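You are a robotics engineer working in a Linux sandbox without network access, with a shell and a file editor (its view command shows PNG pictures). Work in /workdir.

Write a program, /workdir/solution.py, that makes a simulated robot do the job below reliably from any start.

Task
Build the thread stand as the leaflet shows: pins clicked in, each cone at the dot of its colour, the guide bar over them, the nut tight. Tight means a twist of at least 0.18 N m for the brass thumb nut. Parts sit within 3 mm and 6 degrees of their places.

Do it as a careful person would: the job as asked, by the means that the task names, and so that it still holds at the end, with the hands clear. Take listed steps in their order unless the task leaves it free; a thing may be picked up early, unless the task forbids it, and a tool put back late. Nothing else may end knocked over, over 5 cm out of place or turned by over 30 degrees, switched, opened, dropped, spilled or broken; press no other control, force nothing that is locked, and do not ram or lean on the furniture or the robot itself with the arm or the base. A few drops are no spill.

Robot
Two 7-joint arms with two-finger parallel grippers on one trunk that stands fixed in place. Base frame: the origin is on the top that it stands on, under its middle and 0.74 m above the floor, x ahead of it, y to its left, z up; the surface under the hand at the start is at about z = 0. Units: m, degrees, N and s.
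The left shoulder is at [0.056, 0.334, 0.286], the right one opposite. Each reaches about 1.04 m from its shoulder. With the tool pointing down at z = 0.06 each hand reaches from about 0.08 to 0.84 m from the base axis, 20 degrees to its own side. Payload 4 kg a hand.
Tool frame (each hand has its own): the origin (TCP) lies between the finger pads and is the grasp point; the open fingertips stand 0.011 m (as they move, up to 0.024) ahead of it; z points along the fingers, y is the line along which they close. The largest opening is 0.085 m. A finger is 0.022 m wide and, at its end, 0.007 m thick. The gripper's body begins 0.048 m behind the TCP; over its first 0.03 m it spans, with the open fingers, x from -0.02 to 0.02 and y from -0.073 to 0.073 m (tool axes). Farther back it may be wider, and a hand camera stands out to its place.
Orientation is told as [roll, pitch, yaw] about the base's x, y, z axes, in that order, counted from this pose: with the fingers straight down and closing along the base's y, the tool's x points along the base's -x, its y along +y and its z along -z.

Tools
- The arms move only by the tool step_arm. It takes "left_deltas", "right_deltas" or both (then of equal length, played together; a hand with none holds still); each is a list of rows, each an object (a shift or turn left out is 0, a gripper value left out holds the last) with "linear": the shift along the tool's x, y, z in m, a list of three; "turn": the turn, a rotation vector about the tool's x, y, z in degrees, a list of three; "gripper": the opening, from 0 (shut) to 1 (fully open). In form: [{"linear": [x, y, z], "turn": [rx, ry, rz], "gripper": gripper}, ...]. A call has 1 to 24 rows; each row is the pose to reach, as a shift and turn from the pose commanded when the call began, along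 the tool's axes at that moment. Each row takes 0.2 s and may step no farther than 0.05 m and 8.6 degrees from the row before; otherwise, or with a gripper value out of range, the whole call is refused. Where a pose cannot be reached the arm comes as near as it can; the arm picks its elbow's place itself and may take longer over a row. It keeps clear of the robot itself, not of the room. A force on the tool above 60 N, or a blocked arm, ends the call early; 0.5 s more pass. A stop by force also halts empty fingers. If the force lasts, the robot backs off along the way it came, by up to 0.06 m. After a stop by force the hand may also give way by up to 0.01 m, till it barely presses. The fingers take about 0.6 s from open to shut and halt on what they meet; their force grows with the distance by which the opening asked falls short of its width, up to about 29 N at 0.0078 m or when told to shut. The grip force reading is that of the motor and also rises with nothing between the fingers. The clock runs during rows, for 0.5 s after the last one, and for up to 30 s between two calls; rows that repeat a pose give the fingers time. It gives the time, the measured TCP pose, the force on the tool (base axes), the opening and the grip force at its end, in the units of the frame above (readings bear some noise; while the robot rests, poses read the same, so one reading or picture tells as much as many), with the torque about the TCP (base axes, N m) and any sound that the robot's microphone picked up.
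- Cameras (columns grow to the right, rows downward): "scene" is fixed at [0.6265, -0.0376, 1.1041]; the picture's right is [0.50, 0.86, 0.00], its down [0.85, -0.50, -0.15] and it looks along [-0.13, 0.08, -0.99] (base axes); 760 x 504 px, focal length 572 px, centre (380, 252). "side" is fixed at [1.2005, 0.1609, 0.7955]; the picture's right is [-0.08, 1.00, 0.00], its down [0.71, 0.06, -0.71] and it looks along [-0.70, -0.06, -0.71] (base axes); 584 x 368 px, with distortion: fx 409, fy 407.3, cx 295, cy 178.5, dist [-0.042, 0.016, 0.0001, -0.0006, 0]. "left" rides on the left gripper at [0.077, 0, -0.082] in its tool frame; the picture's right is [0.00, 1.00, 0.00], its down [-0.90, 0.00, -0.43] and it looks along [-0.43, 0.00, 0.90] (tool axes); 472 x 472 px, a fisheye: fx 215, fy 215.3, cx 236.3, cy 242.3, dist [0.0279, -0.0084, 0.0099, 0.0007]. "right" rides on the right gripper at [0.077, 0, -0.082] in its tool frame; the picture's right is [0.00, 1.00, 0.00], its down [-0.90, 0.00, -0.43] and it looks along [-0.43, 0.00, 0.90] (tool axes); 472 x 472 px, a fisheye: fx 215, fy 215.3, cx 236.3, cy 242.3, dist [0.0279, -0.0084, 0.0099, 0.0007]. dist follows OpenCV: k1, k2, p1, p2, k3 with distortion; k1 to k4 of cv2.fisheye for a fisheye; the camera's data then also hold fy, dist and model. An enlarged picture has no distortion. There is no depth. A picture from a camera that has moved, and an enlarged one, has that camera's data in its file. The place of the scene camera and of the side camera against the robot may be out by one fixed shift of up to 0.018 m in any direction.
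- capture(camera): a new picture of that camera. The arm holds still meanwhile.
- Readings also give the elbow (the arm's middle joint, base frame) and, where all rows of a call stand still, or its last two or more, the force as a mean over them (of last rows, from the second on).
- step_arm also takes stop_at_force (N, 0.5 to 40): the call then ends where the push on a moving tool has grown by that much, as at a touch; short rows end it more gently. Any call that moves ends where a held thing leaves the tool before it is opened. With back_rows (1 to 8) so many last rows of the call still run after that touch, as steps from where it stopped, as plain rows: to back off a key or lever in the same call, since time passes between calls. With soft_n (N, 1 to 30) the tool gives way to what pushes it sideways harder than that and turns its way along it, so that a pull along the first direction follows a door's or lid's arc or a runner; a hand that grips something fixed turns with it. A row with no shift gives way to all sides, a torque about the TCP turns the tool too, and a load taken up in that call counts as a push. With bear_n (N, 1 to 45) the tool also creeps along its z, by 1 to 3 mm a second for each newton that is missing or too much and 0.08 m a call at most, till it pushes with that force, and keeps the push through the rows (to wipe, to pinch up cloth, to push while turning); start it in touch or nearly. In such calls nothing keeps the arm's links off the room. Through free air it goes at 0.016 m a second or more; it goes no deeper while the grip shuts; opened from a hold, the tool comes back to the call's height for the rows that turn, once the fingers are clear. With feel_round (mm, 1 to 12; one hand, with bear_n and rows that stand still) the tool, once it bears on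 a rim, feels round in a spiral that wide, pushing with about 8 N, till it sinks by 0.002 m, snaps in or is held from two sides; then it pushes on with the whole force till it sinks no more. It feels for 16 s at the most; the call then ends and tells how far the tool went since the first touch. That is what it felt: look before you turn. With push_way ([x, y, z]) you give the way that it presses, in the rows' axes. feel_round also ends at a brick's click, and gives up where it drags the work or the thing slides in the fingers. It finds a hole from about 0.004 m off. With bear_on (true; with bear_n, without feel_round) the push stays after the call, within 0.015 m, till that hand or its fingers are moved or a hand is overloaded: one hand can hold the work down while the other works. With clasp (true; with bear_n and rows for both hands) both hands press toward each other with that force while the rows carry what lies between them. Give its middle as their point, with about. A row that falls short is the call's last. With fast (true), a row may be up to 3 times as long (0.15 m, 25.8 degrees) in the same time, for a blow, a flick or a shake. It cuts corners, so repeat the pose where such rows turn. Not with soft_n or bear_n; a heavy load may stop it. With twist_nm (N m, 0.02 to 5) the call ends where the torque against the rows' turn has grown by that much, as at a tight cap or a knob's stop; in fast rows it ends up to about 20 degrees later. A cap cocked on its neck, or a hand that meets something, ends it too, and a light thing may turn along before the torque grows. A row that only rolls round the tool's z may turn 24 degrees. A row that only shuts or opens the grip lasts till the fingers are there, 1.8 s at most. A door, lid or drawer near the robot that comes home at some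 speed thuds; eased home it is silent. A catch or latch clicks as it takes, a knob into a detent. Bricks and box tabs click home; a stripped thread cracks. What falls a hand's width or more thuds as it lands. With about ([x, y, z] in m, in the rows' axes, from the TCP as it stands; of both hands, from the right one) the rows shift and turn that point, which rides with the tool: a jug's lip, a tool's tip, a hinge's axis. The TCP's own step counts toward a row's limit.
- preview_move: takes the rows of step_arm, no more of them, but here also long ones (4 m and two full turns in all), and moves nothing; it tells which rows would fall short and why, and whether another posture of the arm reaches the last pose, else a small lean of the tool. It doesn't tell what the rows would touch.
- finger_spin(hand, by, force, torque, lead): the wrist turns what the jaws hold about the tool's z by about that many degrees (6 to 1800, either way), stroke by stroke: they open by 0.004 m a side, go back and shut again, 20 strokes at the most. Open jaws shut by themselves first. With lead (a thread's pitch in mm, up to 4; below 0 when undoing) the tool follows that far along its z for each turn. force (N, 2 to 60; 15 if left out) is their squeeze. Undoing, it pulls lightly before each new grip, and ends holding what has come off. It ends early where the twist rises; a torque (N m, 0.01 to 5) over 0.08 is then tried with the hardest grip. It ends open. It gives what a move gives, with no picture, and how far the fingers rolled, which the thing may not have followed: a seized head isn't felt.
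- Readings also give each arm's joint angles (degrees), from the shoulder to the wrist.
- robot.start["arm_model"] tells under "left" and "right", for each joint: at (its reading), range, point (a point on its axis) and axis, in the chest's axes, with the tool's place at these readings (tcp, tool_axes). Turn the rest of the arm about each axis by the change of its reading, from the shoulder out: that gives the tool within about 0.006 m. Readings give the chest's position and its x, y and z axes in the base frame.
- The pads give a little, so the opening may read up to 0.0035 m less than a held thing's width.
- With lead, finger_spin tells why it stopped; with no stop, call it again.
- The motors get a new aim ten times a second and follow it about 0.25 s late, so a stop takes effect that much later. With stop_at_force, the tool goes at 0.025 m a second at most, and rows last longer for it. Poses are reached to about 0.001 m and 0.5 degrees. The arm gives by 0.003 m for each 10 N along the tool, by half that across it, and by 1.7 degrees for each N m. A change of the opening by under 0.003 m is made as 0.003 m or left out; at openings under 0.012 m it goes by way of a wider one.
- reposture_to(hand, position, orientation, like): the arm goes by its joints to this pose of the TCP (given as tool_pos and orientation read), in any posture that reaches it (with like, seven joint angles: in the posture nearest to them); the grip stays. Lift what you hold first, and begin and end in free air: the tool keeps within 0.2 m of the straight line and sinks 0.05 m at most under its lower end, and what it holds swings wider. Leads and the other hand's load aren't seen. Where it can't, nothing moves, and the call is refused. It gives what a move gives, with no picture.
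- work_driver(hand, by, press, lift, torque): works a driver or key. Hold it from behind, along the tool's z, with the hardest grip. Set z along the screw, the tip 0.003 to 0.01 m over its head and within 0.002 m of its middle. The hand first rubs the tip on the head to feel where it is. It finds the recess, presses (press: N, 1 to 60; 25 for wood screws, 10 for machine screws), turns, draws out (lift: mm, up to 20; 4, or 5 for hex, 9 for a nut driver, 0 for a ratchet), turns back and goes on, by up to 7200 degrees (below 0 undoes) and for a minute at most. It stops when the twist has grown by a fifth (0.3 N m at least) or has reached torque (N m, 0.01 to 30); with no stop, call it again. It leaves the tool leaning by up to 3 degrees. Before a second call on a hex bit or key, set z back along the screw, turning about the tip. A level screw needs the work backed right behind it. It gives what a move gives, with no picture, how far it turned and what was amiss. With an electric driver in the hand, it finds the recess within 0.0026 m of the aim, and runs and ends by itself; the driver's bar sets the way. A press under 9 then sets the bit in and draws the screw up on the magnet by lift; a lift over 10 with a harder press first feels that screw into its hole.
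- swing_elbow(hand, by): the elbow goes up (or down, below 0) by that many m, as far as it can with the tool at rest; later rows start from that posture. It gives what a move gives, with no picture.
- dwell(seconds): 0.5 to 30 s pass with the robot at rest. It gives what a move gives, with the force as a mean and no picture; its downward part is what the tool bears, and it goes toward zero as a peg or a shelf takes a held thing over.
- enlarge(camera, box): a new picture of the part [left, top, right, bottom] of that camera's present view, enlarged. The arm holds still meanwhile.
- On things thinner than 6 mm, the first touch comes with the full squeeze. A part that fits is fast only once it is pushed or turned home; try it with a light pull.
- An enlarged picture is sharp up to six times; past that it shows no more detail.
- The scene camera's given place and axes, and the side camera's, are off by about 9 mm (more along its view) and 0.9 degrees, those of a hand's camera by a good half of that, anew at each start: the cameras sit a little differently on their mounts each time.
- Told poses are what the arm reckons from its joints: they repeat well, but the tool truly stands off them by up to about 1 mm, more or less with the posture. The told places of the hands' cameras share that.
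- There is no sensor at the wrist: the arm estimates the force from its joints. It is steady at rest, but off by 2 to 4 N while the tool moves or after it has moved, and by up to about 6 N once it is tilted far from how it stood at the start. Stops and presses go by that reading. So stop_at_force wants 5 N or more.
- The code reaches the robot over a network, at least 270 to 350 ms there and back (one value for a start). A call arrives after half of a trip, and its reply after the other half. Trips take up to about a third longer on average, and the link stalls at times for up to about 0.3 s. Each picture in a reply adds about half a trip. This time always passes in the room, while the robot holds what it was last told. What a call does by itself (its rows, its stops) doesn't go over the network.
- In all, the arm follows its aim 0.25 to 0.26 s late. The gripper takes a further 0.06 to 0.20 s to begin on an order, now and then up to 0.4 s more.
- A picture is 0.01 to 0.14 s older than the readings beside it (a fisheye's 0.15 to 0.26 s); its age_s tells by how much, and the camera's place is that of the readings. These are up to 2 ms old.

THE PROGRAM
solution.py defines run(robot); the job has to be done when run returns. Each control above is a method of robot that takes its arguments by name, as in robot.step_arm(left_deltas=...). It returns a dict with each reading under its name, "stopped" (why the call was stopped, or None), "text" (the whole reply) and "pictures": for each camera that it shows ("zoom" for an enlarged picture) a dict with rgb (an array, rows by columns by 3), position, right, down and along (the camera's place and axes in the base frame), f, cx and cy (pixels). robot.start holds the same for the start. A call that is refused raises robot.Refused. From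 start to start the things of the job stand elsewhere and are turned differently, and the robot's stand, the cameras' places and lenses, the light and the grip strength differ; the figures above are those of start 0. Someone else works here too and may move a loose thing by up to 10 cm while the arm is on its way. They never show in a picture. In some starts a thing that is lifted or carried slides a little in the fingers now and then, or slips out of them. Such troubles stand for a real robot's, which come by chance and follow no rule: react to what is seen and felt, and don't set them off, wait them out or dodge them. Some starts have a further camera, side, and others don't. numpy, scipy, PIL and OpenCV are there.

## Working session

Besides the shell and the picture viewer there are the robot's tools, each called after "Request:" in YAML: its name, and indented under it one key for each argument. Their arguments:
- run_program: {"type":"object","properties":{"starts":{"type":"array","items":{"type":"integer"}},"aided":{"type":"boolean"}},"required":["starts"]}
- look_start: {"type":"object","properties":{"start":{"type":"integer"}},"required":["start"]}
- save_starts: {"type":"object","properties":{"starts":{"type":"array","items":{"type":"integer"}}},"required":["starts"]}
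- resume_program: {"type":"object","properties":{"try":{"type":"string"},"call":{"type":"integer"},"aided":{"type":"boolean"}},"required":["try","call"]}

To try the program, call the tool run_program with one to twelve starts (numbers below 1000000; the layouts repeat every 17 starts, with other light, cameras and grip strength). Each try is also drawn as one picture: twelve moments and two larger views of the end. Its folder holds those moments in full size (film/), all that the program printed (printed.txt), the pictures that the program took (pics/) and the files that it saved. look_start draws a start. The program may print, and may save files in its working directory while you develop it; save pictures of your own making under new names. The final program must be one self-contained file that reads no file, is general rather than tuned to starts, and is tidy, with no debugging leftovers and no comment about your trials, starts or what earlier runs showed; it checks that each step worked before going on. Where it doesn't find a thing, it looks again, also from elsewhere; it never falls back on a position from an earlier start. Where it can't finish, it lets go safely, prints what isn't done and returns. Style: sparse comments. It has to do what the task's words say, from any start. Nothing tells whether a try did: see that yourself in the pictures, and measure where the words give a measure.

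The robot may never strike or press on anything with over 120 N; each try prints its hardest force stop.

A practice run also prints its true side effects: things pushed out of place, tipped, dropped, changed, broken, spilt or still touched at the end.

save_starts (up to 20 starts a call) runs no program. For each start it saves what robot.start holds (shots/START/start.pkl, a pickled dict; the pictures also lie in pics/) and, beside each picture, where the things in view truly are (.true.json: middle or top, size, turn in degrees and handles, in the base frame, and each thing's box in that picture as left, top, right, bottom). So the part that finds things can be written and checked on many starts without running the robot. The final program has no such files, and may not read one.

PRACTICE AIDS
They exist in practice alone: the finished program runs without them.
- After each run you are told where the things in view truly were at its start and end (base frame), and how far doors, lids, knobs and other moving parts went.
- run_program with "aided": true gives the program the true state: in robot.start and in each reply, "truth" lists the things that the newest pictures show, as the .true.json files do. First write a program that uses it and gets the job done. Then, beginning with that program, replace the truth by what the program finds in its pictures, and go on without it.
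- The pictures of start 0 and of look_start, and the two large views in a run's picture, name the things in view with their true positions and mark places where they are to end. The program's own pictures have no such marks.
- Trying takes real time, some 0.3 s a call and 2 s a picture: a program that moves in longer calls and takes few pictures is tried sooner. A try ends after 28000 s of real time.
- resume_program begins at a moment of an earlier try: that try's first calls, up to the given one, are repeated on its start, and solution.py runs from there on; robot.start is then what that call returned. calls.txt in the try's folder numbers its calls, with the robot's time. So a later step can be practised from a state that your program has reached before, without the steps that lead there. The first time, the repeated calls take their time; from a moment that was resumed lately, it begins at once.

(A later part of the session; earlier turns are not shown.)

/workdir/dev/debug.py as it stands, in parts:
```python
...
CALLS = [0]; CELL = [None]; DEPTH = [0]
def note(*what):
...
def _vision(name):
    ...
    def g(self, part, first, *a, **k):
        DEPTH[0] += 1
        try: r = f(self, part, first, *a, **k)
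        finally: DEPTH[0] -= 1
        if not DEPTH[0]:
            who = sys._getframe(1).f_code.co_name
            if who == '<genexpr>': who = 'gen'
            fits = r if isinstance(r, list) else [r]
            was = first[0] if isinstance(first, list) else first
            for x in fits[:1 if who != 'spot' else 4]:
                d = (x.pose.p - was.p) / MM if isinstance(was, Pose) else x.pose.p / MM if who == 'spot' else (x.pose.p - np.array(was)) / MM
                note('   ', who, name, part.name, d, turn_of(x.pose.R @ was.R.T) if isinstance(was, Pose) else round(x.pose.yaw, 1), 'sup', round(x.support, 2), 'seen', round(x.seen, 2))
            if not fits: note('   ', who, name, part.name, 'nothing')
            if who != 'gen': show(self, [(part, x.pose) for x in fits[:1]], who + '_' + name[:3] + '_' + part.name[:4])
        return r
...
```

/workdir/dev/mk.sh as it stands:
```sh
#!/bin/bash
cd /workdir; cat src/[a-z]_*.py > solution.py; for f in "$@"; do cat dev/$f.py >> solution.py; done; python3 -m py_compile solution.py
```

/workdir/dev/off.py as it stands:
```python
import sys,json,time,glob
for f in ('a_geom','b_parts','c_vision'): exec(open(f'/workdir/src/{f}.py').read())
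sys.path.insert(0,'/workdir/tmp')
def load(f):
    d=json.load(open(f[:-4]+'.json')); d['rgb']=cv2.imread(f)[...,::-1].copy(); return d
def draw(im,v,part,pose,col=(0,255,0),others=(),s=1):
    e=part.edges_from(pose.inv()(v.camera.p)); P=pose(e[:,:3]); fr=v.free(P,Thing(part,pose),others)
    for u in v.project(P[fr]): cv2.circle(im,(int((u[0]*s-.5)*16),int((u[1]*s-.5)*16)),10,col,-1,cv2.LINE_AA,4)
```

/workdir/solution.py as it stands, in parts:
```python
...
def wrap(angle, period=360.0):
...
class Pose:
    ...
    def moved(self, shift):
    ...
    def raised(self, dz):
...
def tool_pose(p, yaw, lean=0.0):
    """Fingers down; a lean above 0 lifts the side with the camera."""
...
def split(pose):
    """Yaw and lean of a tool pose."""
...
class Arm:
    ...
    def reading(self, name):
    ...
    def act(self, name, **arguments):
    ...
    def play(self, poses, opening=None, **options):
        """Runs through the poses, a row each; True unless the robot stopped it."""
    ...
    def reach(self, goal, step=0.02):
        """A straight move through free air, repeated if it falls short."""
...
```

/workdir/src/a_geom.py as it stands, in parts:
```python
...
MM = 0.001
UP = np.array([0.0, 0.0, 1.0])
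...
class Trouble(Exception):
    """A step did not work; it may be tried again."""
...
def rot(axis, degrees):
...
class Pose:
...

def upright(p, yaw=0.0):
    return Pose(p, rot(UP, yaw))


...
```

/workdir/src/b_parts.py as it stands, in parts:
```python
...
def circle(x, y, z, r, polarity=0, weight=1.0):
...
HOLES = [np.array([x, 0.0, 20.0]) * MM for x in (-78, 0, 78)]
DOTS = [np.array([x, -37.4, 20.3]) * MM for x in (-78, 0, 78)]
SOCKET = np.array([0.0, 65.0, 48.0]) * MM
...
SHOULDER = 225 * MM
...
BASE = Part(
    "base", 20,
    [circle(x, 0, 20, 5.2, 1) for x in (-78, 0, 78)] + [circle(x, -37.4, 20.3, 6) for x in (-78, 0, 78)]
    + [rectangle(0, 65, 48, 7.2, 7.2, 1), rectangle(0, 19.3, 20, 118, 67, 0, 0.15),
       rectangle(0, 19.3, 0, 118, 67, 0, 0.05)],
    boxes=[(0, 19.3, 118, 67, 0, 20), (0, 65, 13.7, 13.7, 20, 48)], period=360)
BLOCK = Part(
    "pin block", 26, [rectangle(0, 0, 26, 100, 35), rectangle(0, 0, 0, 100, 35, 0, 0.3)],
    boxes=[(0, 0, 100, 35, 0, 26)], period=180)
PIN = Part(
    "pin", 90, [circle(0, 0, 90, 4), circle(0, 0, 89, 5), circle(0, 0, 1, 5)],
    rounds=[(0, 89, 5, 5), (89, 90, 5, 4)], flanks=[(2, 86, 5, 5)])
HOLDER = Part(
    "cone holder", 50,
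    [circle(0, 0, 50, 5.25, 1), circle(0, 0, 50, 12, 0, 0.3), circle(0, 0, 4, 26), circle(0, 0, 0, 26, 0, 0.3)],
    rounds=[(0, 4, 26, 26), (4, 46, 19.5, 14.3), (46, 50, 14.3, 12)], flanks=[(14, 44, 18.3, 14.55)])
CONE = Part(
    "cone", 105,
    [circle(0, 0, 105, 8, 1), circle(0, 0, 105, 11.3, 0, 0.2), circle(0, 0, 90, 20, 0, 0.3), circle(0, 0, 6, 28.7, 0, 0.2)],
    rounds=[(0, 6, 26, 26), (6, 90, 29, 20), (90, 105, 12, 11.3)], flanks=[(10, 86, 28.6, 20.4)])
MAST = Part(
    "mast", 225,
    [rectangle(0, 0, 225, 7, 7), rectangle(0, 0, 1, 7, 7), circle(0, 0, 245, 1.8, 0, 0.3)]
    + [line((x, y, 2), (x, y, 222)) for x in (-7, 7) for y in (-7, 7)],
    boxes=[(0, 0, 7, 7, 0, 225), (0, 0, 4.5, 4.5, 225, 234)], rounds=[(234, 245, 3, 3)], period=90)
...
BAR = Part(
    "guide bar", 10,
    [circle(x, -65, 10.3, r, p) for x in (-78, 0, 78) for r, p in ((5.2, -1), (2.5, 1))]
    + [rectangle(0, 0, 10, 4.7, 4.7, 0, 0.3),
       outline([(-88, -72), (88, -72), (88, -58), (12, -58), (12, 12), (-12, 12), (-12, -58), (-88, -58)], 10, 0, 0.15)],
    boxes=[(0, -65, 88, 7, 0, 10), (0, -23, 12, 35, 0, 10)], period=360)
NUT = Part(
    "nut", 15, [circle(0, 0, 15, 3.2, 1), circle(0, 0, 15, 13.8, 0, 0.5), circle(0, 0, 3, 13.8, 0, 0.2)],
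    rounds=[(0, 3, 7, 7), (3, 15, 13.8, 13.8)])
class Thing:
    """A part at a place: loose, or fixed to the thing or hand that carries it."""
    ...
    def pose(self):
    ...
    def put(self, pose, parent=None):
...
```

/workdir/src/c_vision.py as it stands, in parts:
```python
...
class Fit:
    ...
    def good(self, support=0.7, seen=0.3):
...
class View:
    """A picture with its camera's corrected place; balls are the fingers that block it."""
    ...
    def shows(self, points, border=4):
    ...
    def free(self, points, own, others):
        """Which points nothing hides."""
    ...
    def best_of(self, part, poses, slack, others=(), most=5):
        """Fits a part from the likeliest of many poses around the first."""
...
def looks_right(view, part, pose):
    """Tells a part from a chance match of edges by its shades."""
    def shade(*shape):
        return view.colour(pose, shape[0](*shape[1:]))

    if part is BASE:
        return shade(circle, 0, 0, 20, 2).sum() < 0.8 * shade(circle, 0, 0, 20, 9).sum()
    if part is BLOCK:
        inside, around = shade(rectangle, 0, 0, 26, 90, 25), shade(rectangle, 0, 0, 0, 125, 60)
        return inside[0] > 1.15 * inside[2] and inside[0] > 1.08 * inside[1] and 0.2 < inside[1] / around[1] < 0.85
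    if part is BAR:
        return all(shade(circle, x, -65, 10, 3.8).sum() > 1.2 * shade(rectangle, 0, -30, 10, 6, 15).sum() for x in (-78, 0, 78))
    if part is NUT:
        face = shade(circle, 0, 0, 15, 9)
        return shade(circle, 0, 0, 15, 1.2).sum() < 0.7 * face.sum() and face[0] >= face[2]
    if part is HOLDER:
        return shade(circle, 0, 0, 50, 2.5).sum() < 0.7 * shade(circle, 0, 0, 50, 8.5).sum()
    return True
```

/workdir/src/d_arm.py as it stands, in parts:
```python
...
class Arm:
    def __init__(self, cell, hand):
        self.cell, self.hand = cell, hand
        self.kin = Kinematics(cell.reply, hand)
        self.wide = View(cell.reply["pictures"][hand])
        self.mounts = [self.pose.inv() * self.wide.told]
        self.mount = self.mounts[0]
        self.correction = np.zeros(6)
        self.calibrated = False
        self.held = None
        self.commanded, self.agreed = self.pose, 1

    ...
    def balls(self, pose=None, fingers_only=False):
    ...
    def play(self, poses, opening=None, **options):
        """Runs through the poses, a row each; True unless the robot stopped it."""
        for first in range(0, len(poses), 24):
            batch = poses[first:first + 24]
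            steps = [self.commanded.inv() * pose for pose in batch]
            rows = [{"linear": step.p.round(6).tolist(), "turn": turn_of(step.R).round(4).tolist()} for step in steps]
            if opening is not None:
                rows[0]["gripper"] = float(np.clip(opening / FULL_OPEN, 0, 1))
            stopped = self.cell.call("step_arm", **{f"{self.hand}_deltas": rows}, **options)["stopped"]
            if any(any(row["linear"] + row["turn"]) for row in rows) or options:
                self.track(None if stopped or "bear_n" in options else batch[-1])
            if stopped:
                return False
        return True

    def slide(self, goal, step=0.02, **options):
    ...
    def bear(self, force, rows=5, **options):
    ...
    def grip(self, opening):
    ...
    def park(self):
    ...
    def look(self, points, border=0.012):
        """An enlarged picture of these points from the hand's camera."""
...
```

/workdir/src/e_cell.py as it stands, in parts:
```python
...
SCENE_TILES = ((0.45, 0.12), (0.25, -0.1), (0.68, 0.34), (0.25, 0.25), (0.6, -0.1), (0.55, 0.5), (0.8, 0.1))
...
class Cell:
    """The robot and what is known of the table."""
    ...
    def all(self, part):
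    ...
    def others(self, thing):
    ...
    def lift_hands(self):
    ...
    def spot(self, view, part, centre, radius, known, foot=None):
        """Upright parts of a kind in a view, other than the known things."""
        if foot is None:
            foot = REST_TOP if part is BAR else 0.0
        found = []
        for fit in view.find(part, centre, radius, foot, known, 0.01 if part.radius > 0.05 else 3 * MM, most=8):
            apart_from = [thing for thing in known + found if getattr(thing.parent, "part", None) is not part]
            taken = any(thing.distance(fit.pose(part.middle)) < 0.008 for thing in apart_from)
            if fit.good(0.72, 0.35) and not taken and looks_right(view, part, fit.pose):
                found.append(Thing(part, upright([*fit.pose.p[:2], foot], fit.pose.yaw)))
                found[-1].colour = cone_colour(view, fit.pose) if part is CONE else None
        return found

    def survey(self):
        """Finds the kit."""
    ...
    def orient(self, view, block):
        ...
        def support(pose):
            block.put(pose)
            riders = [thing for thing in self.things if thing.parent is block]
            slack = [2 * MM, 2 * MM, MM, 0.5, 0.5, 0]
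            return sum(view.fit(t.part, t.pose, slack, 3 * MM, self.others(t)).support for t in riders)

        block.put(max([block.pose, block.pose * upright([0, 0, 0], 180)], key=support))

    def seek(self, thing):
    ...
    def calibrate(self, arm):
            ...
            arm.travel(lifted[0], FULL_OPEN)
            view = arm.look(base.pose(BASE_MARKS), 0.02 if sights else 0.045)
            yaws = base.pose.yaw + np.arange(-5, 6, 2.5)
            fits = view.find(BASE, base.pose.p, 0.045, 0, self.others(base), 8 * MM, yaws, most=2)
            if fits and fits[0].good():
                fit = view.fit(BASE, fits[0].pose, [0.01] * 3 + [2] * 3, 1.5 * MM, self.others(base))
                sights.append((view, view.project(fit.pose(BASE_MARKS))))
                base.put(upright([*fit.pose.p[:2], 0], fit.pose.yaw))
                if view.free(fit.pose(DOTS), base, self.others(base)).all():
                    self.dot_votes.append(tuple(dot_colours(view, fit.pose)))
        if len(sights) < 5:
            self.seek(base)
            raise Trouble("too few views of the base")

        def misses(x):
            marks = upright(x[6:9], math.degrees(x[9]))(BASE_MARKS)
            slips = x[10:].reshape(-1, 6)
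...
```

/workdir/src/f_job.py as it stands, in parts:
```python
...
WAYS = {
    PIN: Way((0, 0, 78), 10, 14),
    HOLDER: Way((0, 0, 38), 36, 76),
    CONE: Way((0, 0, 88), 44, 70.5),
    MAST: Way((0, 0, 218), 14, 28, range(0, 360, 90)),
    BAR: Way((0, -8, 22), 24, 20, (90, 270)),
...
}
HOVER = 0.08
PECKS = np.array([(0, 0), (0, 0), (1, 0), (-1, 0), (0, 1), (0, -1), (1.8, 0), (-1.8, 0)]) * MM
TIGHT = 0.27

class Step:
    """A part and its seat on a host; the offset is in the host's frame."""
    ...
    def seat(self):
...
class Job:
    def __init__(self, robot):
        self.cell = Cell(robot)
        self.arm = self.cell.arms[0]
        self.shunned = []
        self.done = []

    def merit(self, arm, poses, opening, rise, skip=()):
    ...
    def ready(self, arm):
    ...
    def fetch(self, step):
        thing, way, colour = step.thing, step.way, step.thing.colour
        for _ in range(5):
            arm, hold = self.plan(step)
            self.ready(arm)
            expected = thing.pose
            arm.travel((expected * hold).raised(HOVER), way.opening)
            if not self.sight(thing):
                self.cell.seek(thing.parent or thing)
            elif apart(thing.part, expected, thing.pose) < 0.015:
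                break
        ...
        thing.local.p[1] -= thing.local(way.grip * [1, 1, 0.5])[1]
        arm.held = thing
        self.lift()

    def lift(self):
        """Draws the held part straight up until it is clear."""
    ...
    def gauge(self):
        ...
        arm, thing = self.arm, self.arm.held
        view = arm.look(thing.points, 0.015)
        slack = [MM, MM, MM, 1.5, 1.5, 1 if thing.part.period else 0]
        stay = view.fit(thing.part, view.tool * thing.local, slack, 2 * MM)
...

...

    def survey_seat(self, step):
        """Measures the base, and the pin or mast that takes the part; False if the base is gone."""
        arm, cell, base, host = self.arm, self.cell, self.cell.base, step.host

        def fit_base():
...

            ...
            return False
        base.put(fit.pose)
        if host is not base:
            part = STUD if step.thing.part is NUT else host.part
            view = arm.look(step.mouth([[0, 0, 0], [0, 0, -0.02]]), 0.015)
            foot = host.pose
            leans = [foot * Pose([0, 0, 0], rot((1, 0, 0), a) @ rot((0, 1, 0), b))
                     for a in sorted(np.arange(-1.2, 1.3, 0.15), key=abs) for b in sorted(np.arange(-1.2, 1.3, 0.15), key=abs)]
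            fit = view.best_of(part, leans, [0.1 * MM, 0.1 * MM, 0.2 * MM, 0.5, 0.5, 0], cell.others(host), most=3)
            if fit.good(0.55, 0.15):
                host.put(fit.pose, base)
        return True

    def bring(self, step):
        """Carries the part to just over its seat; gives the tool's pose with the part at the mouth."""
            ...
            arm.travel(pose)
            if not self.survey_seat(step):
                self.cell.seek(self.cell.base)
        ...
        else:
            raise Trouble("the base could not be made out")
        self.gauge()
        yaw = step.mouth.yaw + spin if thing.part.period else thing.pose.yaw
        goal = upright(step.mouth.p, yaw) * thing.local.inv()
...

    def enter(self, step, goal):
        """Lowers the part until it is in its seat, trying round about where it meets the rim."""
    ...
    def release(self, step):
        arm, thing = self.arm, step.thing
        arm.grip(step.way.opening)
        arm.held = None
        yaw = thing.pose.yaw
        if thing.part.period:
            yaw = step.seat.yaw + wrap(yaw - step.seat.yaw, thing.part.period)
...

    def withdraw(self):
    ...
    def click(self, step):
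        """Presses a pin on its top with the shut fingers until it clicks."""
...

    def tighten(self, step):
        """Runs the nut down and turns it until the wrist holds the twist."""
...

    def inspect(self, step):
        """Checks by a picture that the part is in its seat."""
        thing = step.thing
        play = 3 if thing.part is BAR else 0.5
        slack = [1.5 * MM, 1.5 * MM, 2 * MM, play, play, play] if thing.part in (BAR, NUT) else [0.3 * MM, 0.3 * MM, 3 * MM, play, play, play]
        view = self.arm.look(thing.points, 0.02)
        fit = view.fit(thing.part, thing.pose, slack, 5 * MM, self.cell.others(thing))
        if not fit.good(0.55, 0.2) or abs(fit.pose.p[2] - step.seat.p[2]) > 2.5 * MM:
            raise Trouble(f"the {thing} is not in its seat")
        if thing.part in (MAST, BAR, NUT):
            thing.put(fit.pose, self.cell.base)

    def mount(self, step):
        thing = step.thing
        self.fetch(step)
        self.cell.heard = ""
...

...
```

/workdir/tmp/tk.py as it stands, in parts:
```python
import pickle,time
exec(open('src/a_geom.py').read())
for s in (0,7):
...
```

```bash
cd /workdir && cat > dev/sub.py <<'EOF'
def sub(f, a, b):
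    f={'A':'src/a_geom.py','B':'src/b_parts.py','C':'src/c_vision.py','D':'src/d_arm.py','E':'src/e_cell.py','J':'src/f_job.py'}.get(f,f)
    s=open(f).read(); assert s.count(a)==1, (f, a, s.count(a)); open(f,'w').write(s.replace(a,b))
EOF
python3 - <<'EOF'
exec(open('dev/sub.py').read())
sub('B','''    [circle(0, 0, 105, 8, 1), circle(0, 0, 105, 11.3, 0, 0.2), circle(0, 0, 90, 20, 0, 0.3), circle(0, 0, 6, 28.7, 0, 0.2)],
    rounds=[(0, 6, 26, 26), (6, 90, 29, 20), (90, 105, 12, 11.3)], flanks=[(10, 86, 28.6, 20.4)])''',
'''    [circle(0, 0, 105, 8.1, 1), circle(0, 0, 104.4, 11, 0, 0.3), circle(0, 0, 90, 19.8, 0, 0.4), circle(0, 0, 10, 29, 0, 0.4)],
    rounds=[(0, 10, 23, 22), (10, 90, 29, 19.8), (90, 105, 12.5, 11)], flanks=[(14, 86, 28.5, 20.3)])''')
sub('B','''    [circle(0, 0, 50, 5.25, 1), circle(0, 0, 50, 12, 0, 0.3), circle(0, 0, 4, 26), circle(0, 0, 0, 26, 0, 0.3)],''',
'''    [circle(0, 0, 50, 5.3, 1), circle(0, 0, 50, 12, 0, 0.3), circle(0, 0, 4.3, 26)],''')
sub('B','(-12, -58), (-88, -58)], 10, 0, 0.15)]','(-12, -58), (-88, -58)], 10, 0, 0.3)]')
sub('C','''        return all(shade(circle, x, -65, 10, 3.8).sum() > 1.2 * shade(rectangle, 0, -30, 10, 6, 15).sum() for x in (-78, 0, 78))''',
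'''        stem, eyelets = shade(rectangle, 0, -30, 10, 6, 15), [shade(circle, x, -65, 10, 3.8) for x in (-78, 0, 78)]
        crossbar = shade(rectangle, 0, -65, 10, 65, 3)
        return min(map(sum, eyelets)) > 1.2 * stem.sum() and np.ptp(stem / (crossbar + 1)) < 0.3 * stem.sum() / crossbar.sum()''')
sub('A','''def upright(p, yaw=0.0):''','''def scatter(pose, spans, steps):
    """Poses within the spans along (m) and about (degrees) a pose's axes, itself first."""
    ranges = [sorted(np.arange(-round(span / step), round(span / step) + 1) * step, key=abs) for span, step in zip(spans, steps)]
    turns = Rotation.from_rotvec(list(itertools.product(*ranges[3:])), degrees=True).as_matrix()
    shifts = pose(list(itertools.product(*ranges[:3])))
    return [Pose(p, R) for R in pose.R @ turns for p in shifts]


def upright(p, yaw=0.0):''')
sub('E','''            if fit.good(0.72, 0.35) and not taken and looks_right(view, part, fit.pose):''',
'''            whole = not part.period or view.shows(fit.pose(part.balls[:, :3])).all()
            if fit.good(0.72, 0.35) and whole and not taken and looks_right(view, part, fit.pose):''')
sub('E','''view.free(fit.pose(DOTS), base, self.others(base))''','''view.free(fit.pose(DOTS), Thing(BASE, fit.pose), self.others(base))''')
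sub('E','''            slack = [2 * MM, 2 * MM, MM, 0.5, 0.5, 0]
            return sum(view.fit(t.part, t.pose, slack, 3 * MM, self.others(t)).support for t in riders)
''','''            slack = [2 * MM, 2 * MM, MM, 0.5, 0.5, 0]
            fits = [view.best_of(t.part, scatter(t.pose, [4 * MM, 4 * MM, 0, 0, 0, 0], [MM] * 6), slack, self.others(t), 2)
                    for t in riders]
            return sum(fit.support * fit.seen for fit in fits)
''')
sub('J','''        view = arm.look(thing.points, 0.015)
        slack = [MM, MM, MM, 1.5''','''        view = arm.look(thing.pose(STEM) if thing.part is BAR else thing.points, 0.015)
        slack = [MM, MM, MM, 1.5''')
sub('J','''HOVER = 0.08
''','''HOVER = 0.08
STEM = np.array([(0, 12, 10), (0, -72, 10)]) * MM
''')
sub('J','''            foot = host.pose
            leans = [foot * Pose([0, 0, 0], rot((1, 0, 0), a) @ rot((0, 1, 0), b))
                     for a in sorted(np.arange(-1.2, 1.3, 0.15), key=abs) for b in sorted(np.arange(-1.2, 1.3, 0.15), key=abs)]
''','''            leans = scatter(host.pose, [0, 0, 0, 1.2, 1.2, 0], [0.15] * 6)
''')
sub('J','''        play = 3 if thing.part is BAR else 0.5
        slack = [1.5 * MM, 1.5 * MM, 2 * MM, play, play, play] if thing.part in (BAR, NUT) else [0.3 * MM, 0.3 * MM, 3 * MM, play, play, play]
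        view = self.arm.look(thing.points, 0.02)
        fit = view.fit(thing.part, thing.pose, slack, 5 * MM, self.cell.others(thing))
''','''        view = self.arm.look(thing.points, 0.02)
        if thing.part is BAR:
            poses = scatter(thing.pose, [3 * MM, 3 * MM, 0, 3, 0, 6], [MM, MM, MM, 1.5, 1, 0.75])
            slack = [MM, MM, MM, 2, 2, 1]
        elif thing.part is NUT:
            poses, slack = scatter(thing.pose, [3 * MM, 3 * MM, 0, 0, 0, 0], [MM] * 6), [MM, MM, MM, 1, 1, 0]
        else:
            poses, slack = scatter(thing.pose, [0, 0, 6 * MM, 0, 0, 0], [MM] * 6), [0.3 * MM, 0.3 * MM, 2 * MM, 0.5, 0.5, 0.5]
        fit = view.best_of(thing.part, poses, slack, self.cell.others(thing), 3)
''')
sub('dev/debug.py',"if who == '<genexpr>': who = 'gen'","if who in ('<genexpr>', 'support'): who = 'gen'")
EOF
cat > tmp/surv.py <<'EOF'
import sys,json,glob,pickle
for f in ('a_geom','b_parts','c_vision','d_arm','e_cell'): exec(open(f'/workdir/src/{f}.py').read())
np.set_printoptions(precision=0, suppress=True, linewidth=200)
def load(f):
    d=json.load(open(f[:-4]+'.json')); d['rgb']=cv2.imread(f)[...,::-1].copy(); return d
for run in sys.argv[1:]:
    c=Cell.__new__(Cell); c.things=[];c.ground=[]
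    pics=[load(f) for f in sorted(glob.glob(f'runs/{run}/pics/*_zoom.png'))[:8]]; pics=[p for p in pics if p['position'][2]>0.9]
    c.views=lambda: [(View(p),np.r_[t,0.03],0.36) for p,t in zip(pics,SCENE_TILES)]
    c.survey()
    print(run,len(pics),len(c.things),[(t.part.name,t.pose.p[:2]/MM,round(t.pose.yaw)) for t in c.things if t.part in (BAR,BLOCK,MAST)])
EOF
python3 tmp/surv.py 013_start1 013_start2 015_start{3,4,5,6,7,8} | sed 's/array//g'
```

```text
013_start1 3 15 [('guide bar', ([204., -37.]), 63), ('pin block', ([ 332., -151.]), 49), ('mast', ([379., -97.]), 49)]
013_start2 3 15 [('guide bar', ([102., -62.]), 46), ('pin block', ([ 352., -148.]), 33), ('mast', ([ 412., -108.]), 33)]
015_start3 3 15 [('guide bar', ([106., -22.]), 54), ('pin block', ([ 277., -129.]), 61), ('mast', ([312., -66.]), 61)]
015_start4 3 15 [('pin block', ([ 310., -124.]), 48), ('mast', ([359., -71.]), 48), ('guide bar', ([160.,  -8.]), 32)]
015_start5 3 15 [('pin block', ([ 384., -133.]), 40), ('mast', ([439., -87.]), 40), ('guide bar', ([ 87., -19.]), 47)]
015_start6 3 15 [('guide bar', ([217., 100.]), 65), ('pin block', ([ 283., -119.]), 37), ('mast', ([341., -76.]), 37)]
015_start7 3 15 [('guide bar', ([181.,  13.]), 31), ('pin block', ([ 281., -126.]), 43), ('mast', ([334., -77.]), 43)]
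015_start8 5 15 [('guide bar', ([147.,  19.]), 38), ('pin block', ([ 348., -133.]), 54), ('mast', ([391., -74.]), 54)]
```

```bash
cd /workdir && python3 - <<'EOF'
exec(open('dev/sub.py').read())
s=open('src/f_job.py').read()
i=s.index('    def mount(self, step):')
s=s[:i]+'''    def fit_part(self, step):
        thing = step.thing
        if not self.arm.held:
            self.fetch(step)
        self.cell.heard = ""
        self.enter(step, self.bring(step))
        if thing.part is PIN and "snap" not in self.cell.heard:
            self.arm.bear(18)
        if thing.part is NUT:
            self.tighten(step)
        self.release(step)
        self.withdraw()
        if thing.part is PIN and "snap" not in self.cell.heard:
            self.click(step)
        self.inspect(step)

    def recover(self, step):
        arm = self.arm
        if not arm.held:
            arm.grip(max(arm.opening, step.way.opening))
        self.withdraw()
        if step.thing.parent is self.cell.base:
            raise Trouble("seated but not seen")

    def mount(self, step):
        for _ in range(3):
            try:
                return self.fit_part(step)
            except Trouble as trouble:
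                print(f"Trying again: {trouble}.")
                self.recover(step)
        raise Trouble(f"the {step.thing} could not be fitted")

    def prepare(self):
        cell = self.cell
        cell.lift_hands()
        cell.survey()
        self.ready(self.arm)
        base, pins, mast = cell.base, cell.all(PIN), cell.all(MAST)[0]
        cones = {cone.colour: cone for cone in cell.all(CONE)}
        dots = max(cell.dot_votes, key=cell.dot_votes.count)
        steps = [Step(pin, base, hole - UP * WAYS[PIN].entry, base) for pin, hole in zip(pins, HOLES)]
        steps += [Step(holder, pin, UP * WAYS[PIN].entry, base) for holder, pin in zip(cell.all(HOLDER), pins)]
        steps += [Step(cones[dot], base, hole + UP * 5.5 * MM, base) for dot, hole in zip(dots, HOLES)]
        steps += [Step(mast, base, SOCKET - UP * WAYS[MAST].entry, base), Step(cell.all(BAR)[0], mast, UP * SHOULDER, base),
                  Step(cell.all(NUT)[0], mast, UP * (SHOULDER + BAR.top), base)]
        self.steps = steps

    def build(self):
        if not self.steps:
            self.prepare()
        while self.steps:
            self.mount(self.steps[0])
            self.done.append(self.steps.pop(0))
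        for arm in self.cell.arms:
            arm.park()


def run(robot):
    try:
        Job(robot).build()
    except Trouble as trouble:
        print("Not finished:", trouble)
'''
open('src/f_job.py','w').write(s)
sub('J','''        self.done = []
''','''        self.steps, self.done = [], []
''')
sub('J','''        arm.held = thing
        self.lift()''','''        arm.held, arm.width = thing, arm.opening
        self.lift()''')
sub('J','''        arm.grip(step.way.opening)
        arm.held = None
        yaw''','''        arm.held = None
        arm.grip(step.way.opening)
        yaw''')
sub('D','''        self.held = None
''','''        self.held, self.width = None, 0.0
''')
sub('D','''            if stopped:
                return False
        return True
''','''            if self.held and self.opening < 0.5 * self.width:
                thing, self.held = self.held, None
                thing.put(upright([*thing.pose.p[:2], 0]))
                raise Trouble(f"the {thing} slipped out of the fingers")
            if stopped:
                return False
        return True
''')
s=open('dev/debug.py').read()
s+='''
import pickle, types, io, os
_m = types.ModuleType(__name__); _m.__dict__.update(globals()); 
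PARTS = {k: v for k, v in globals().items() if isinstance(v, Part)}
CLASSES = {k: v for k, v in globals().items() if isinstance(v, type) and v.__module__ == __name__}
class _P(pickle.Pickler):
    def persistent_id(self, o):
        if isinstance(o, Part): return ('part', next(k for k, v in PARTS.items() if v is o))
        if isinstance(o, type) and o.__module__ == __name__: return ('class', o.__name__)
        if o is CELL[0].robot: return ('robot', 0)
        if isinstance(o, Way) and o in WAYS.values(): return ('way', next(k for k, v in PARTS.items() if WAYS.get(v) is o))
def save_state(job):
    with open(f'state{CALLS[0]:04d}.pkl', 'wb') as f: _P(f).dump(job)
def load_state(path, robot):
    class U(pickle.Unpickler):
        def persistent_load(self, p): return robot if p[0] == 'robot' else PARTS[p[1]] if p[0] == 'part' else WAYS[PARTS[p[1]]] if p[0] == 'way' else CLASSES[p[1]]
    job = U(open(path, 'rb')).load(); CELL[0] = job.cell; CALLS[0] = int(path[-8:-4]); return job
def _saving(name):
    f = getattr(Job, name)
    def g(self, *a, **k):
        try: save_state(self)
        except Exception as e: note('state not saved', repr(e))
        return f(self, *a, **k)
    setattr(Job, name, g)
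_saving('mount'); _saving('recover')
'''
open('dev/debug.py','w').write(s)
EOF
dev/mk.sh debug
```

```text
(no output)
```

Request:
run_program:
  starts: [3,9]

```text
start 3: the program ran to its end; ended at 119 s after 52 calls; force stops 0; side effects: none; picture: runs/016_start3/film.png
truly, at the start (base frame, m): thread stand base middle [0.402, 0.132, 0.024], turned -108.0 degrees; cone holder middle [0.558, 0.017, 0.025], turned 90.0 degrees; red thread cone middle [0.65, 0.493, 0.053], turned -15.0 degrees; cone holder middle [0.491, 0.476, 0.025], turned 52.0 degrees; yellow thread cone middle [0.419, 0.39, 0.053], turned -100.0 degrees; cone holder middle [0.759, 0.406, 0.025], turned 77.0 degrees; blue thread cone middle [0.539, 0.3, 0.053], turned 125.0 degrees; square mast middle [0.319, -0.063, 0.127], turned 61.0 degrees; thread guide bar middle [0.137, -0.038, 0.019], turned 54.0 degrees; spool pin middle [0.248, -0.192, 0.051], turned 61.0 degrees; spool pin middle [0.271, -0.151, 0.051], turned 61.0 degrees; spool pin middle [0.294, -0.11, 0.051], turned 61.0 degrees; brass thumb nut middle [0.439, -0.047, 0.008], turned -108.0 degrees; thread stand leaflet middle [0.292, 0.5, 0.133], turned 45.0 degrees; black thread cone middle [0.612, 0.35, 0.053], turned 45.0 degrees; pin block middle [0.284, -0.126, 0.013], turned 61.0 degrees
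truly, at the end (base frame, m): thread stand base middle [0.402, 0.132, 0.024], turned -108.0 degrees; cone holder middle [0.558, 0.017, 0.025], turned 90.0 degrees; red thread cone middle [0.65, 0.493, 0.053], turned -15.0 degrees; cone holder middle [0.491, 0.476, 0.025], turned 52.0 degrees; yellow thread cone middle [0.419, 0.39, 0.053], turned -100.0 degrees; cone holder middle [0.759, 0.406, 0.025], turned 77.0 degrees; blue thread cone middle [0.539, 0.3, 0.053], turned 125.0 degrees; square mast middle [0.319, -0.063, 0.127], turned 61.0 degrees; thread guide bar middle [0.137, -0.038, 0.019], turned 54.0 degrees; spool pin middle [0.408, 0.212, 0.051], turned 132.0 degrees; spool pin middle [0.271, -0.151, 0.051], turned 61.0 degrees; spool pin middle [0.294, -0.11, 0.051], turned 61.0 degrees; brass thumb nut middle [0.439, -0.047, 0.008], turned -108.0 degrees; black thread cone middle [0.612, 0.35, 0.053], turned 45.0 degrees; thread stand leaflet middle [0.293, 0.5, 0.133], turned 46.0 degrees; pin block middle [0.285, -0.126, 0.013], turned 61.0 degrees
Trying again: the pin is not in its seat.
Not finished: seated but not seen

start 9: the program ran to its end; ended at 743 s after 305 calls; force stops 0; side effects: none; picture: runs/016_start9/film.png
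truly, at the start (base frame, m): thread stand base middle [0.398, 0.223, 0.024], turned -63.0 degrees; cone holder middle [0.545, 0.07, 0.025], turned -19.0 degrees; red thread cone middle [0.758, 0.435, 0.053], turned 50.0 degrees; cone holder middle [0.595, 0.156, 0.025], turned -8.0 degrees; yellow thread cone middle [0.585, 0.444, 0.053], turned 149.0 degrees; cone holder middle [0.781, 0.308, 0.025], turned -15.0 degrees; blue thread cone middle [0.555, 0.285, 0.053], turned -38.0 degrees; square mast middle [0.339, -0.048, 0.127], turned 37.0 degrees; thread guide bar middle [0.194, 0.079, 0.019], turned 53.0 degrees; spool pin middle [0.222, -0.136, 0.051], turned 37.0 degrees; spool pin middle [0.259, -0.108, 0.051], turned 37.0 degrees; spool pin middle [0.297, -0.08, 0.051], turned 37.0 degrees; brass thumb nut middle [0.51, -0.001, 0.008], turned -35.0 degrees; pin block middle [0.282, -0.091, 0.013], turned 37.0 degrees; wooden rest middle [0.2, 0.074, 0.007], turned 53.0 degrees; black thread cone middle [0.612, 0.35, 0.053], turned 45.0 degrees
truly, at the end (base frame, m): thread stand base middle [0.398, 0.223, 0.024], turned -63.0 degrees; cone holder middle [0.416, 0.145, 0.045], turned -17.0 degrees; red thread cone middle [0.345, 0.283, 0.078], turned -93.0 degrees; cone holder middle [0.346, 0.284, 0.045], turned -31.0 degrees; yellow thread cone middle [0.382, 0.215, 0.078], turned 166.0 degrees; cone holder middle [0.381, 0.214, 0.045], turned -147.0 degrees; blue thread cone middle [0.416, 0.145, 0.078], turned -161.0 degrees; square mast middle [0.437, 0.243, 0.143], turned 27.0 degrees; thread guide bar middle [0.409, 0.23, 0.25], turned -64.0 degrees; spool pin middle [0.346, 0.284, 0.051], turned -134.0 degrees; spool pin middle [0.381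, 0.215, 0.051], turned 77.0 degrees; spool pin middle [0.416, 0.145, 0.051], turned 159.0 degrees; brass thumb nut middle [0.436, 0.243, 0.263], turned -50.0 degrees; thread stand leaflet middle [0.36, 0.58, 0.133], turned 39.0 degrees
```

```bash
cd /workdir && sed -n '/mount nut/,$p' runs/016_start9/log.txt | cut -c1-210 | sed 's/ q .*[0-9] $//' ; echo; grep -v '^  c' runs/016_start3/log.txt | tail -12 | cut -c1-160; grep -c . runs/016_start9/log.txt;  grep 'inspect\|state not' runs/016_start9/log.txt | cut -c1-150
```

```text
274 506s == mount nut
274 506s   plan left [20.  0.] [510.88  -1.93   0.  ]
  c 275 step_arm l 14  [0.5099, -0.0013, 0.1044] [0.1, 0.4, 20.2] F [0.3, -1.2, 0.7] Tz -0.07 o 0.05 0
  c 276 step_arm l 1  [0.5105, -0.0019, 0.1061] [0.3, -0.1, 19.7] F [1.4, -0.6, -0.5] Tz -0.09 o 0.05 0
277 511s     refind find nut [-0.52  0.85 -0.2 ] 0.0 sup 0.97 seen 0.91
  c 278 step_arm l 1  [0.5108, -0.0005, 0.0902] [0.0, -0.1, 19.8] F [1.1, 1.1, 0.0] Tz -0.06 o 0.05 0
  c 279 step_arm l 13 {'stop_at_force': 10} [0.5109, -0.0014, 0.0257] [-0.1, -0.1, 19.7] F [0.9, 1.8, 0.1] Tz -0.09 o 0.05 0
280 516s     fetch fit nut [-0.03  0.4  -0.02] [0.   0.05 0.  ] sup 0.95 seen 0.91
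  c 281 step_arm l 2  [0.511, -0.0014, 0.0259] [-0.1, -0.1, 20.2] F [1.2, 1.6, -0.3] Tz -0.11 o 0.0278 26
  c 282 step_arm l 3  [0.5107, -0.0011, 0.0564] [-0.1, -0.1, 20.2] F [0.4, 0.2, -3.5] Tz -0.22 o 0.0278 26
  c 283 step_arm l 17  [0.4584, 0.2184, 0.3154] [-0.1, -0.2, 36.8] F [1.3, -1.5, -1.5] Tz -0.12 o 0.0278 26
284 524s     fit_base fit base [ 0.01  0.03 -0.12] [-0.  0. -0.] sup 0.88 seen 0.52
285 524s     survey_seat best_of stud [0.   0.   0.01] [ 0.23 -0.83  0.  ] sup 0.74 seen 0.95
286 524s     gauge fit nut [-0.49  0.16 -0.01] [ 0.33 -0.5  -0.  ] sup 0.85 seen 0.89
286 524s     gauge best_of nut [ 0.92  1.12 -1.68] [ 0.99 -1.61  0.  ] sup 0.9 seen 0.89
  c 287 step_arm l 2  [0.4372, 0.2432, 0.3087] [0.0, 0.3, 36.8] F [2.0, -1.2, 0.9] Tz -0.1 o 0.0278 25
  c 288 step_arm l 1  [0.4371, 0.2429, 0.2977] [0.1, 0.4, 36.7] F [0.8, 0.4, 0.0] Tz 0.07 o 0.0278 26
  c 289 step_arm l 2  [0.4365, 0.2432, 0.293] [0.1, 0.4, 36.7] F [0.8, -0.1, 0.1] Tz 0.16 o 0.0278 26
  c 290 step_arm l 6 {'stop_at_force': 9} [0.4377, 0.2432, 0.2873] [0.0, 0.3, 36.7] F [0.4, 0.9, 3.5] Tz 0.17 o 0.0259 26
290 532s   entered [ 0.56 -0.09  6.84] 0.2 F [0.4 0.9 3.5]
  c 291 finger_sp l 0 {'by': 1800, 'lead': 1.0, 'torque': 0.25} [0.4387, 0.2435, 0.2859] [-0.5, 0.2, 6.6] F [0.0, 0.4, -1.0] Tz -0.08 o 0.0392 0 q -9 15 -28 96 6 72 154 ['fingers rolled: 750.0', 'strokes: 5']
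  c 292 finger_sp l 0 {'by': 1800, 'lead': 1.0, 'torque': 0.25} [0.4387, 0.2452, 0.2831] [-0.2, 0.4, -53.1] F [0.7, -0.1, -1.0] Tz 0.05 o 0.0392 0 q -38 44 -93 95 43 89 175 ['fingers rolled: 780.0', 'strokes: 5
  c 293 finger_sp l 0 {'by': 1800, 'lead': 1.0, 'torque': 0.25} [0.4394, 0.2452, 0.2821] [0.6, 0.1, 63.6] F [0.0, 0.1, -1.0] Tz -0.14 o 0.0392 0 q -27 21 -54 95 17 74 86 ['fingers rolled: 644.0', 'strokes: 6', 
  c 294 step_arm l 2  [0.4394, 0.2452, 0.2821] [0.6, 0.1, 63.6] F [-0.1, 0.1, -1.0] Tz -0.14 o 0.0503 0
  c 295 step_arm l 1  [0.4361, 0.2432, 0.2802] [0.2, 0.3, 63.6] F [0.9, 0.8, -1.3] Tz -0.13 o 0.0503 0
  c 296 step_arm l 2  [0.4365, 0.2433, 0.2807] [-0.1, -0.1, 63.6] F [0.6, 0.2, -1.4] Tz -0.16 o 0.0259 26
  c 297 step_arm l 7  [0.4367, 0.2431, 0.2806] [-0.2, -0.2, 58.3] F [2.8, 1.3, -1.3] Tz 0.33 o 0.0259 26
  c 298 step_arm l 2  [0.4367, 0.2431, 0.2806] [0.0, 0.2, 57.2] F [0.4, 0.4, -1.2] Tz -0.05 o 0.0503 0
  c 299 step_arm l 2  [0.4367, 0.2431, 0.2806] [0.0, 0.2, 57.2] F [0.3, 0.4, -1.1] Tz -0.05 o 0.0503 0
  c 300 step_arm l 5  [0.4366, 0.243, 0.3606] [-0.2, 0.2, 56.7] F [-0.2, 0.4, -2.0] Tz -0.06 o 0.0503 0
301 732s     inspect best_of nut [-0.1  -0.28  0.3 ] [ 0.3  -0.28  0.  ] sup 0.95 seen 0.91
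  c 302 step_arm l 5  [0.4368, 0.2426, 0.4201] [0.2, 0.0, 56.2] F [0.0, 0.3, -1.8] Tz -0.06 o 0.0503 0
  c 303 swing_elb l 0 {'by': 0.3} [0.4367, 0.2428, 0.4199] [0.2, 0.0, 56.2] F [0.0, 0.5, -1.9] Tz 0.01 o 0.0503 0 q -21 15 -47 73 11 97 100 ['left hand out of reach, approached as far as the arm can: row 1']
  c 304 step_arm l 1  [0.4367, 0.2427, 0.4199] [0.2, 0.0, 56.7] F [-0.1, 0.5, -1.9] Tz 0.05 o 0.0503 0
  c 305 reposture l 0  [0.2889, 0.6575, 0.4403] [0.1, 0.2, -125.0] F [1.8, -0.9, 0.0] Tz -0.11 o 0.0503 0

28 77s   plan left [61.  0.] [ 246.25 -190.87    6.  ]
30 82s     refind find pin block [ 2.14 -0.15 -1.03] 61.3 sup 0.98 seen 0.63
31 82s     sight fit pin [-0.2  -0.07 -0.32] [0.05 0.05 0.  ] sup 0.99 seen 0.69
34 88s     fetch fit pin [ 0.39  0.05 -0.24] [-0.06  0.01 -0.  ] sup 0.93 seen 0.69
39 101s     fit_base fit base [-0.08  0.44  0.16] [0.   0.   0.02] sup 1.0 seen 0.96
40 101s     gauge fit pin [ 0.19  0.06 -0.06] [-0.06  0.11  0.  ] sup 0.83 seen 0.78
40 101s     gauge best_of pin [ 0.19  0.06 -0.06] [-0.06  0.11  0.  ] sup 0.83 seen 0.78
45 109s   entered [ 0.56 -0.48  2.7 ] 0.1 F [-1.2  1.   9.9]
50 116s     inspect best_of pin [ 0.06 -0.08 -3.28] [ 0.11  0.23 -0.  ] sup 0.92 seen 0.71
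50 116s !! TROUBLE in inspect the pin is not in its seat
50 116s -> recover pin
52 119s !! TROUBLE in recover seated but not seen
414
51 113s     inspect best_of pin [-0.21  0.16  0.1 ] [-0.08  0.22 -0.  ] sup 0.88 seen 0.73
74 154s     inspect best_of pin [-0.16  0.04 -0.84] [0.1  0.28 0.  ] sup 0.91 seen 0.73
104 204s     inspect best_of pin [-0.07  0.18 -1.01] [ 0.46  0.24 -0.  ] sup 0.95 seen 0.71
126 242s     inspect best_of cone holder [ 0.05 -0.24  0.94] [ 0.09 -0.36 -0.  ] sup 0.93 seen 0.78
147 282s     inspect best_of cone holder [ 0.24 -0.57 -0.36] [ 0.03 -0.29  0.  ] sup 0.83 seen 0.78
168 316s     inspect best_of cone holder [ 0.05 -0.32  1.17] [ 0.1  -0.45  0.  ] sup 0.95 seen 0.78
188 355s     inspect best_of cone [-0.02 -0.26 -1.15] [ 0.15 -0.21 -0.  ] sup 0.9 seen 0.92
207 387s     inspect best_of cone [ 0.44 -0.03 -0.51] [-0.02  0.13  0.  ] sup 0.84 seen 0.92
228 426s     inspect best_of cone [-0.08 -0.   -1.05] [-0.03 -0.    0.  ] sup 0.96 seen 0.92
253 469s     inspect best_of mast [ 0.02  0.04 -0.34] [-0.13 -0.08  0.08] sup 0.88 seen 0.47
274 506s     inspect best_of guide bar [-3.16 -1.17 -0.23] [ 1.11 -2.58  0.03] sup 0.92 seen 0.99
301 732s     inspect best_of nut [-0.1  -0.28  0.3 ] [ 0.3  -0.28  0.  ] sup 0.95 seen 0.91
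```

```bash
cd /workdir && python3 dev/mont.py tmp/m.png 3 472 $(ls runs/016_start3/v*.jpg | tail -2) $(ls runs/016_start9/v*.jpg | tail -4)
```

```text
(no output)
```

View /workdir/tmp/m.png

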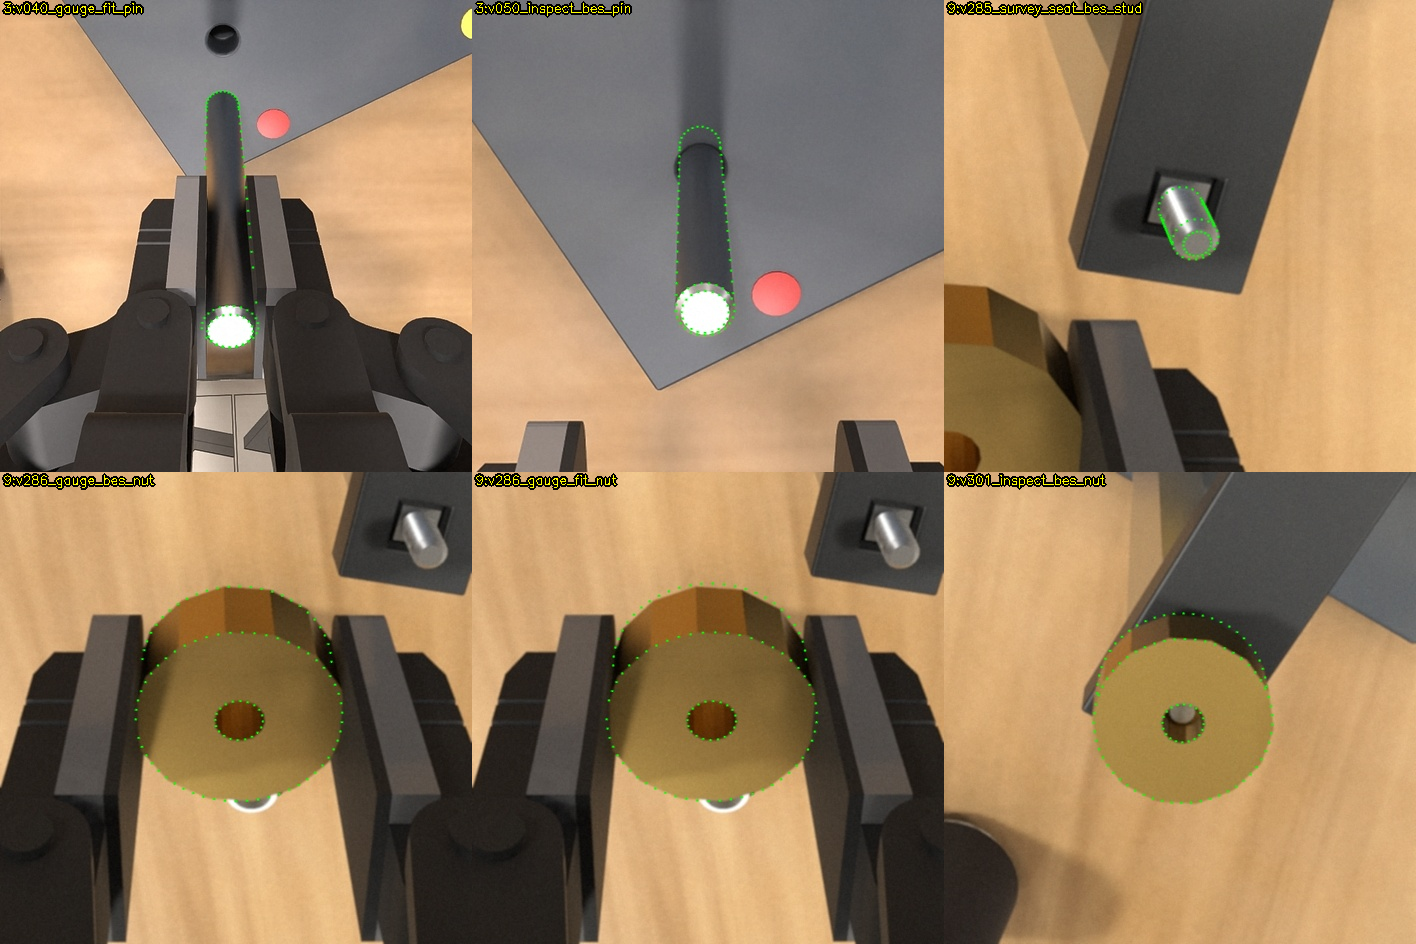

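```bash
cd /workdir && sed -i 's/^for PART,circles in .*/for PART,circles in ((NUT,[(3.2,15,1),(13.8,15,0),(13.8,4.5,0)]),):/; s/for run in (.*) for x/for run in ("016_start9",) for x/' tmp/res.py && python3 tmp/res.py; python3 - <<'EOF'
exec(open('dev/sub.py').read())
s=open('src/f_job.py').read()
i=s.index('    def tighten(self, step):'); j=s.index('    def inspect(self, step):')
s=s[:i]+'''    def over_nut(self, step, place):
        """The tool's pose for the nut at a place, with room for the wrist to turn."""
        bearing = self.arm.bearing(place)
        return tool_pose(place + step.way.grip, bearing + np.clip((split(self.arm.pose)[0] - bearing) % 360, 60, 320))

    def tighten(self, step):
        """Runs the nut down and turns it until the wrist holds the twist."""
        arm, twist = self.arm, 0.0
        for _ in range(24):
            if twist < 0.07:
                snug = arm.act("finger_spin", by=900, lead=1.0, torque=0.25)["stopped"]
                arm.held = None
                if not snug:
                    height = max(arm.pose.p[2] - step.way.grip[2] - step.seat.p[2], 1.5 * MM)
                    arm.reach(tool_pose(step.seat.raised(height)(step.way.grip), split(arm.pose)[0]))
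                    continue
                arm.grip(step.way.opening)
            arm.reach(self.over_nut(step, step.seat.p))
            arm.grip(0)
            if abs(arm.opening - step.way.width) > 0.005:
                raise Trouble("the nut is not on the stud")
            arm.play([arm.commanded * upright([0, 0, 0], turn) for turn in (1, 2, 3, 4, 5, 6, 6)])
            loaded = arm.reading("ft_torque")[2]
            arm.grip(step.way.opening)
            twist = loaded - arm.reading("ft_torque")[2]
            if twist > TIGHT:
                return
        raise Trouble("the nut does not get tight")

    def straighten(self, bar, nut):
        """The mast has play in its socket; sets it upright by the nut."""
        arm, base = self.arm, self.cell.base
        for _ in range(3):
            self.survey_base()
            self.inspect(bar)
            true = base.pose * Pose(SOCKET + UP * (SHOULDER - WAYS[MAST].entry))
            errors = np.array([bar.thing.pose(point) - true(point) for point in (np.zeros(3), BAR.middle)]) * [1, 1, 0]
            note('  errors', errors / MM, wrap(bar.thing.pose.yaw - true.yaw))
            if np.linalg.norm(errors, axis=1).max() < 1.5 * MM:
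                return
            arm.reach(self.over_nut(nut, np.r_[bar.thing.pose([0, 0, BAR.top])[:2], nut.seat.p[2]]), 0.01)
            arm.grip(0)
            arm.play([arm.commanded.moved(-errors.mean(0) * share) for share in (0.5, 1, 1)])
            arm.grip(nut.way.opening)
            self.withdraw()

'''+s[j:]
open('src/f_job.py','w').write(s)
sub('J','''    def survey_seat(self, step):
        """Measures the base, and the pin or mast that takes the part; False if the base is gone."""
        arm, cell, base, host = self.arm, self.cell, self.cell.base, step.host
''','''    def survey_base(self):
        """Measures the base from where the hand is; False if it is gone."""
        arm, cell, base = self.arm, self.cell, self.cell.base
''')
sub('J','''        base.put(fit.pose)
        if host is not base:
''','''        base.put(fit.pose)
        return True

    def survey_host(self, step):
        """Measures how the pin or mast that takes the part leans."""
        arm, cell, base, host = self.arm, self.cell, self.cell.base, step.host
        if host is not base:
''')
sub('J','''                host.put(fit.pose, base)
        return True
''','''                host.put(fit.pose, base)
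''')
sub('J','if not self.survey_seat(step):','if not self.survey_base():')
sub('J','''            raise Trouble("the base could not be made out")
''','''            raise Trouble("the base could not be made out")
        self.survey_host(step)
''')
sub('J','> 2.5 * MM:\n            raise Trouble(f"the {thing} is not in its seat")','> 6 * MM:\n            raise Trouble(f"the {thing} is not in its seat")')
sub('J','''        for arm in self.cell.arms:
            arm.park()

''','''        self.straighten(*self.done[-2:])
        for arm in self.cell.arms:
            arm.park()

''')
EOF
cat > dev/res.sh <<'EOF'
#!/bin/bash
# usage: res.sh run call [extra dev files]
cd /workdir; r=$1; c=$2; shift 2; dev/mk.sh debug "$@"
cat >> solution.py <<EOT

_Job = Job
def Job(robot):
    job = load_state('/workdir/runs/$r/state$(printf %04d $c).pkl', robot)
    if 'patch' in globals(): patch(job)
    return job
EOT
EOF
chmod +x dev/res.sh; dev/res.sh 016_start9 274; ls runs/016_start9/state*; sed -n 274p runs/016_start9/calls.txt
```

```text
nut 3.2 15 dr,dz [-0.   -0.01] mad 0.01 p80 0.02 20
nut 13.8 15 dr,dz [ 0.02 -0.04] mad 0.08 p80 0.11 56
nut 13.8 4.5 dr,dz [-0.17 -1.07] mad 0.09 p80 0.17 27
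runs/016_start9/state0027.pkl
runs/016_start9/state0051.pkl
runs/016_start9/state0074.pkl
runs/016_start9/state0104.pkl
runs/016_start9/state0126.pkl
runs/016_start9/state0147.pkl
runs/016_start9/state0168.pkl
runs/016_start9/state0188.pkl
runs/016_start9/state0207.pkl
runs/016_start9/state0228.pkl
runs/016_start9/state0253.pkl
runs/016_start9/state0274.pkl
274 505.8 s enlarge
```

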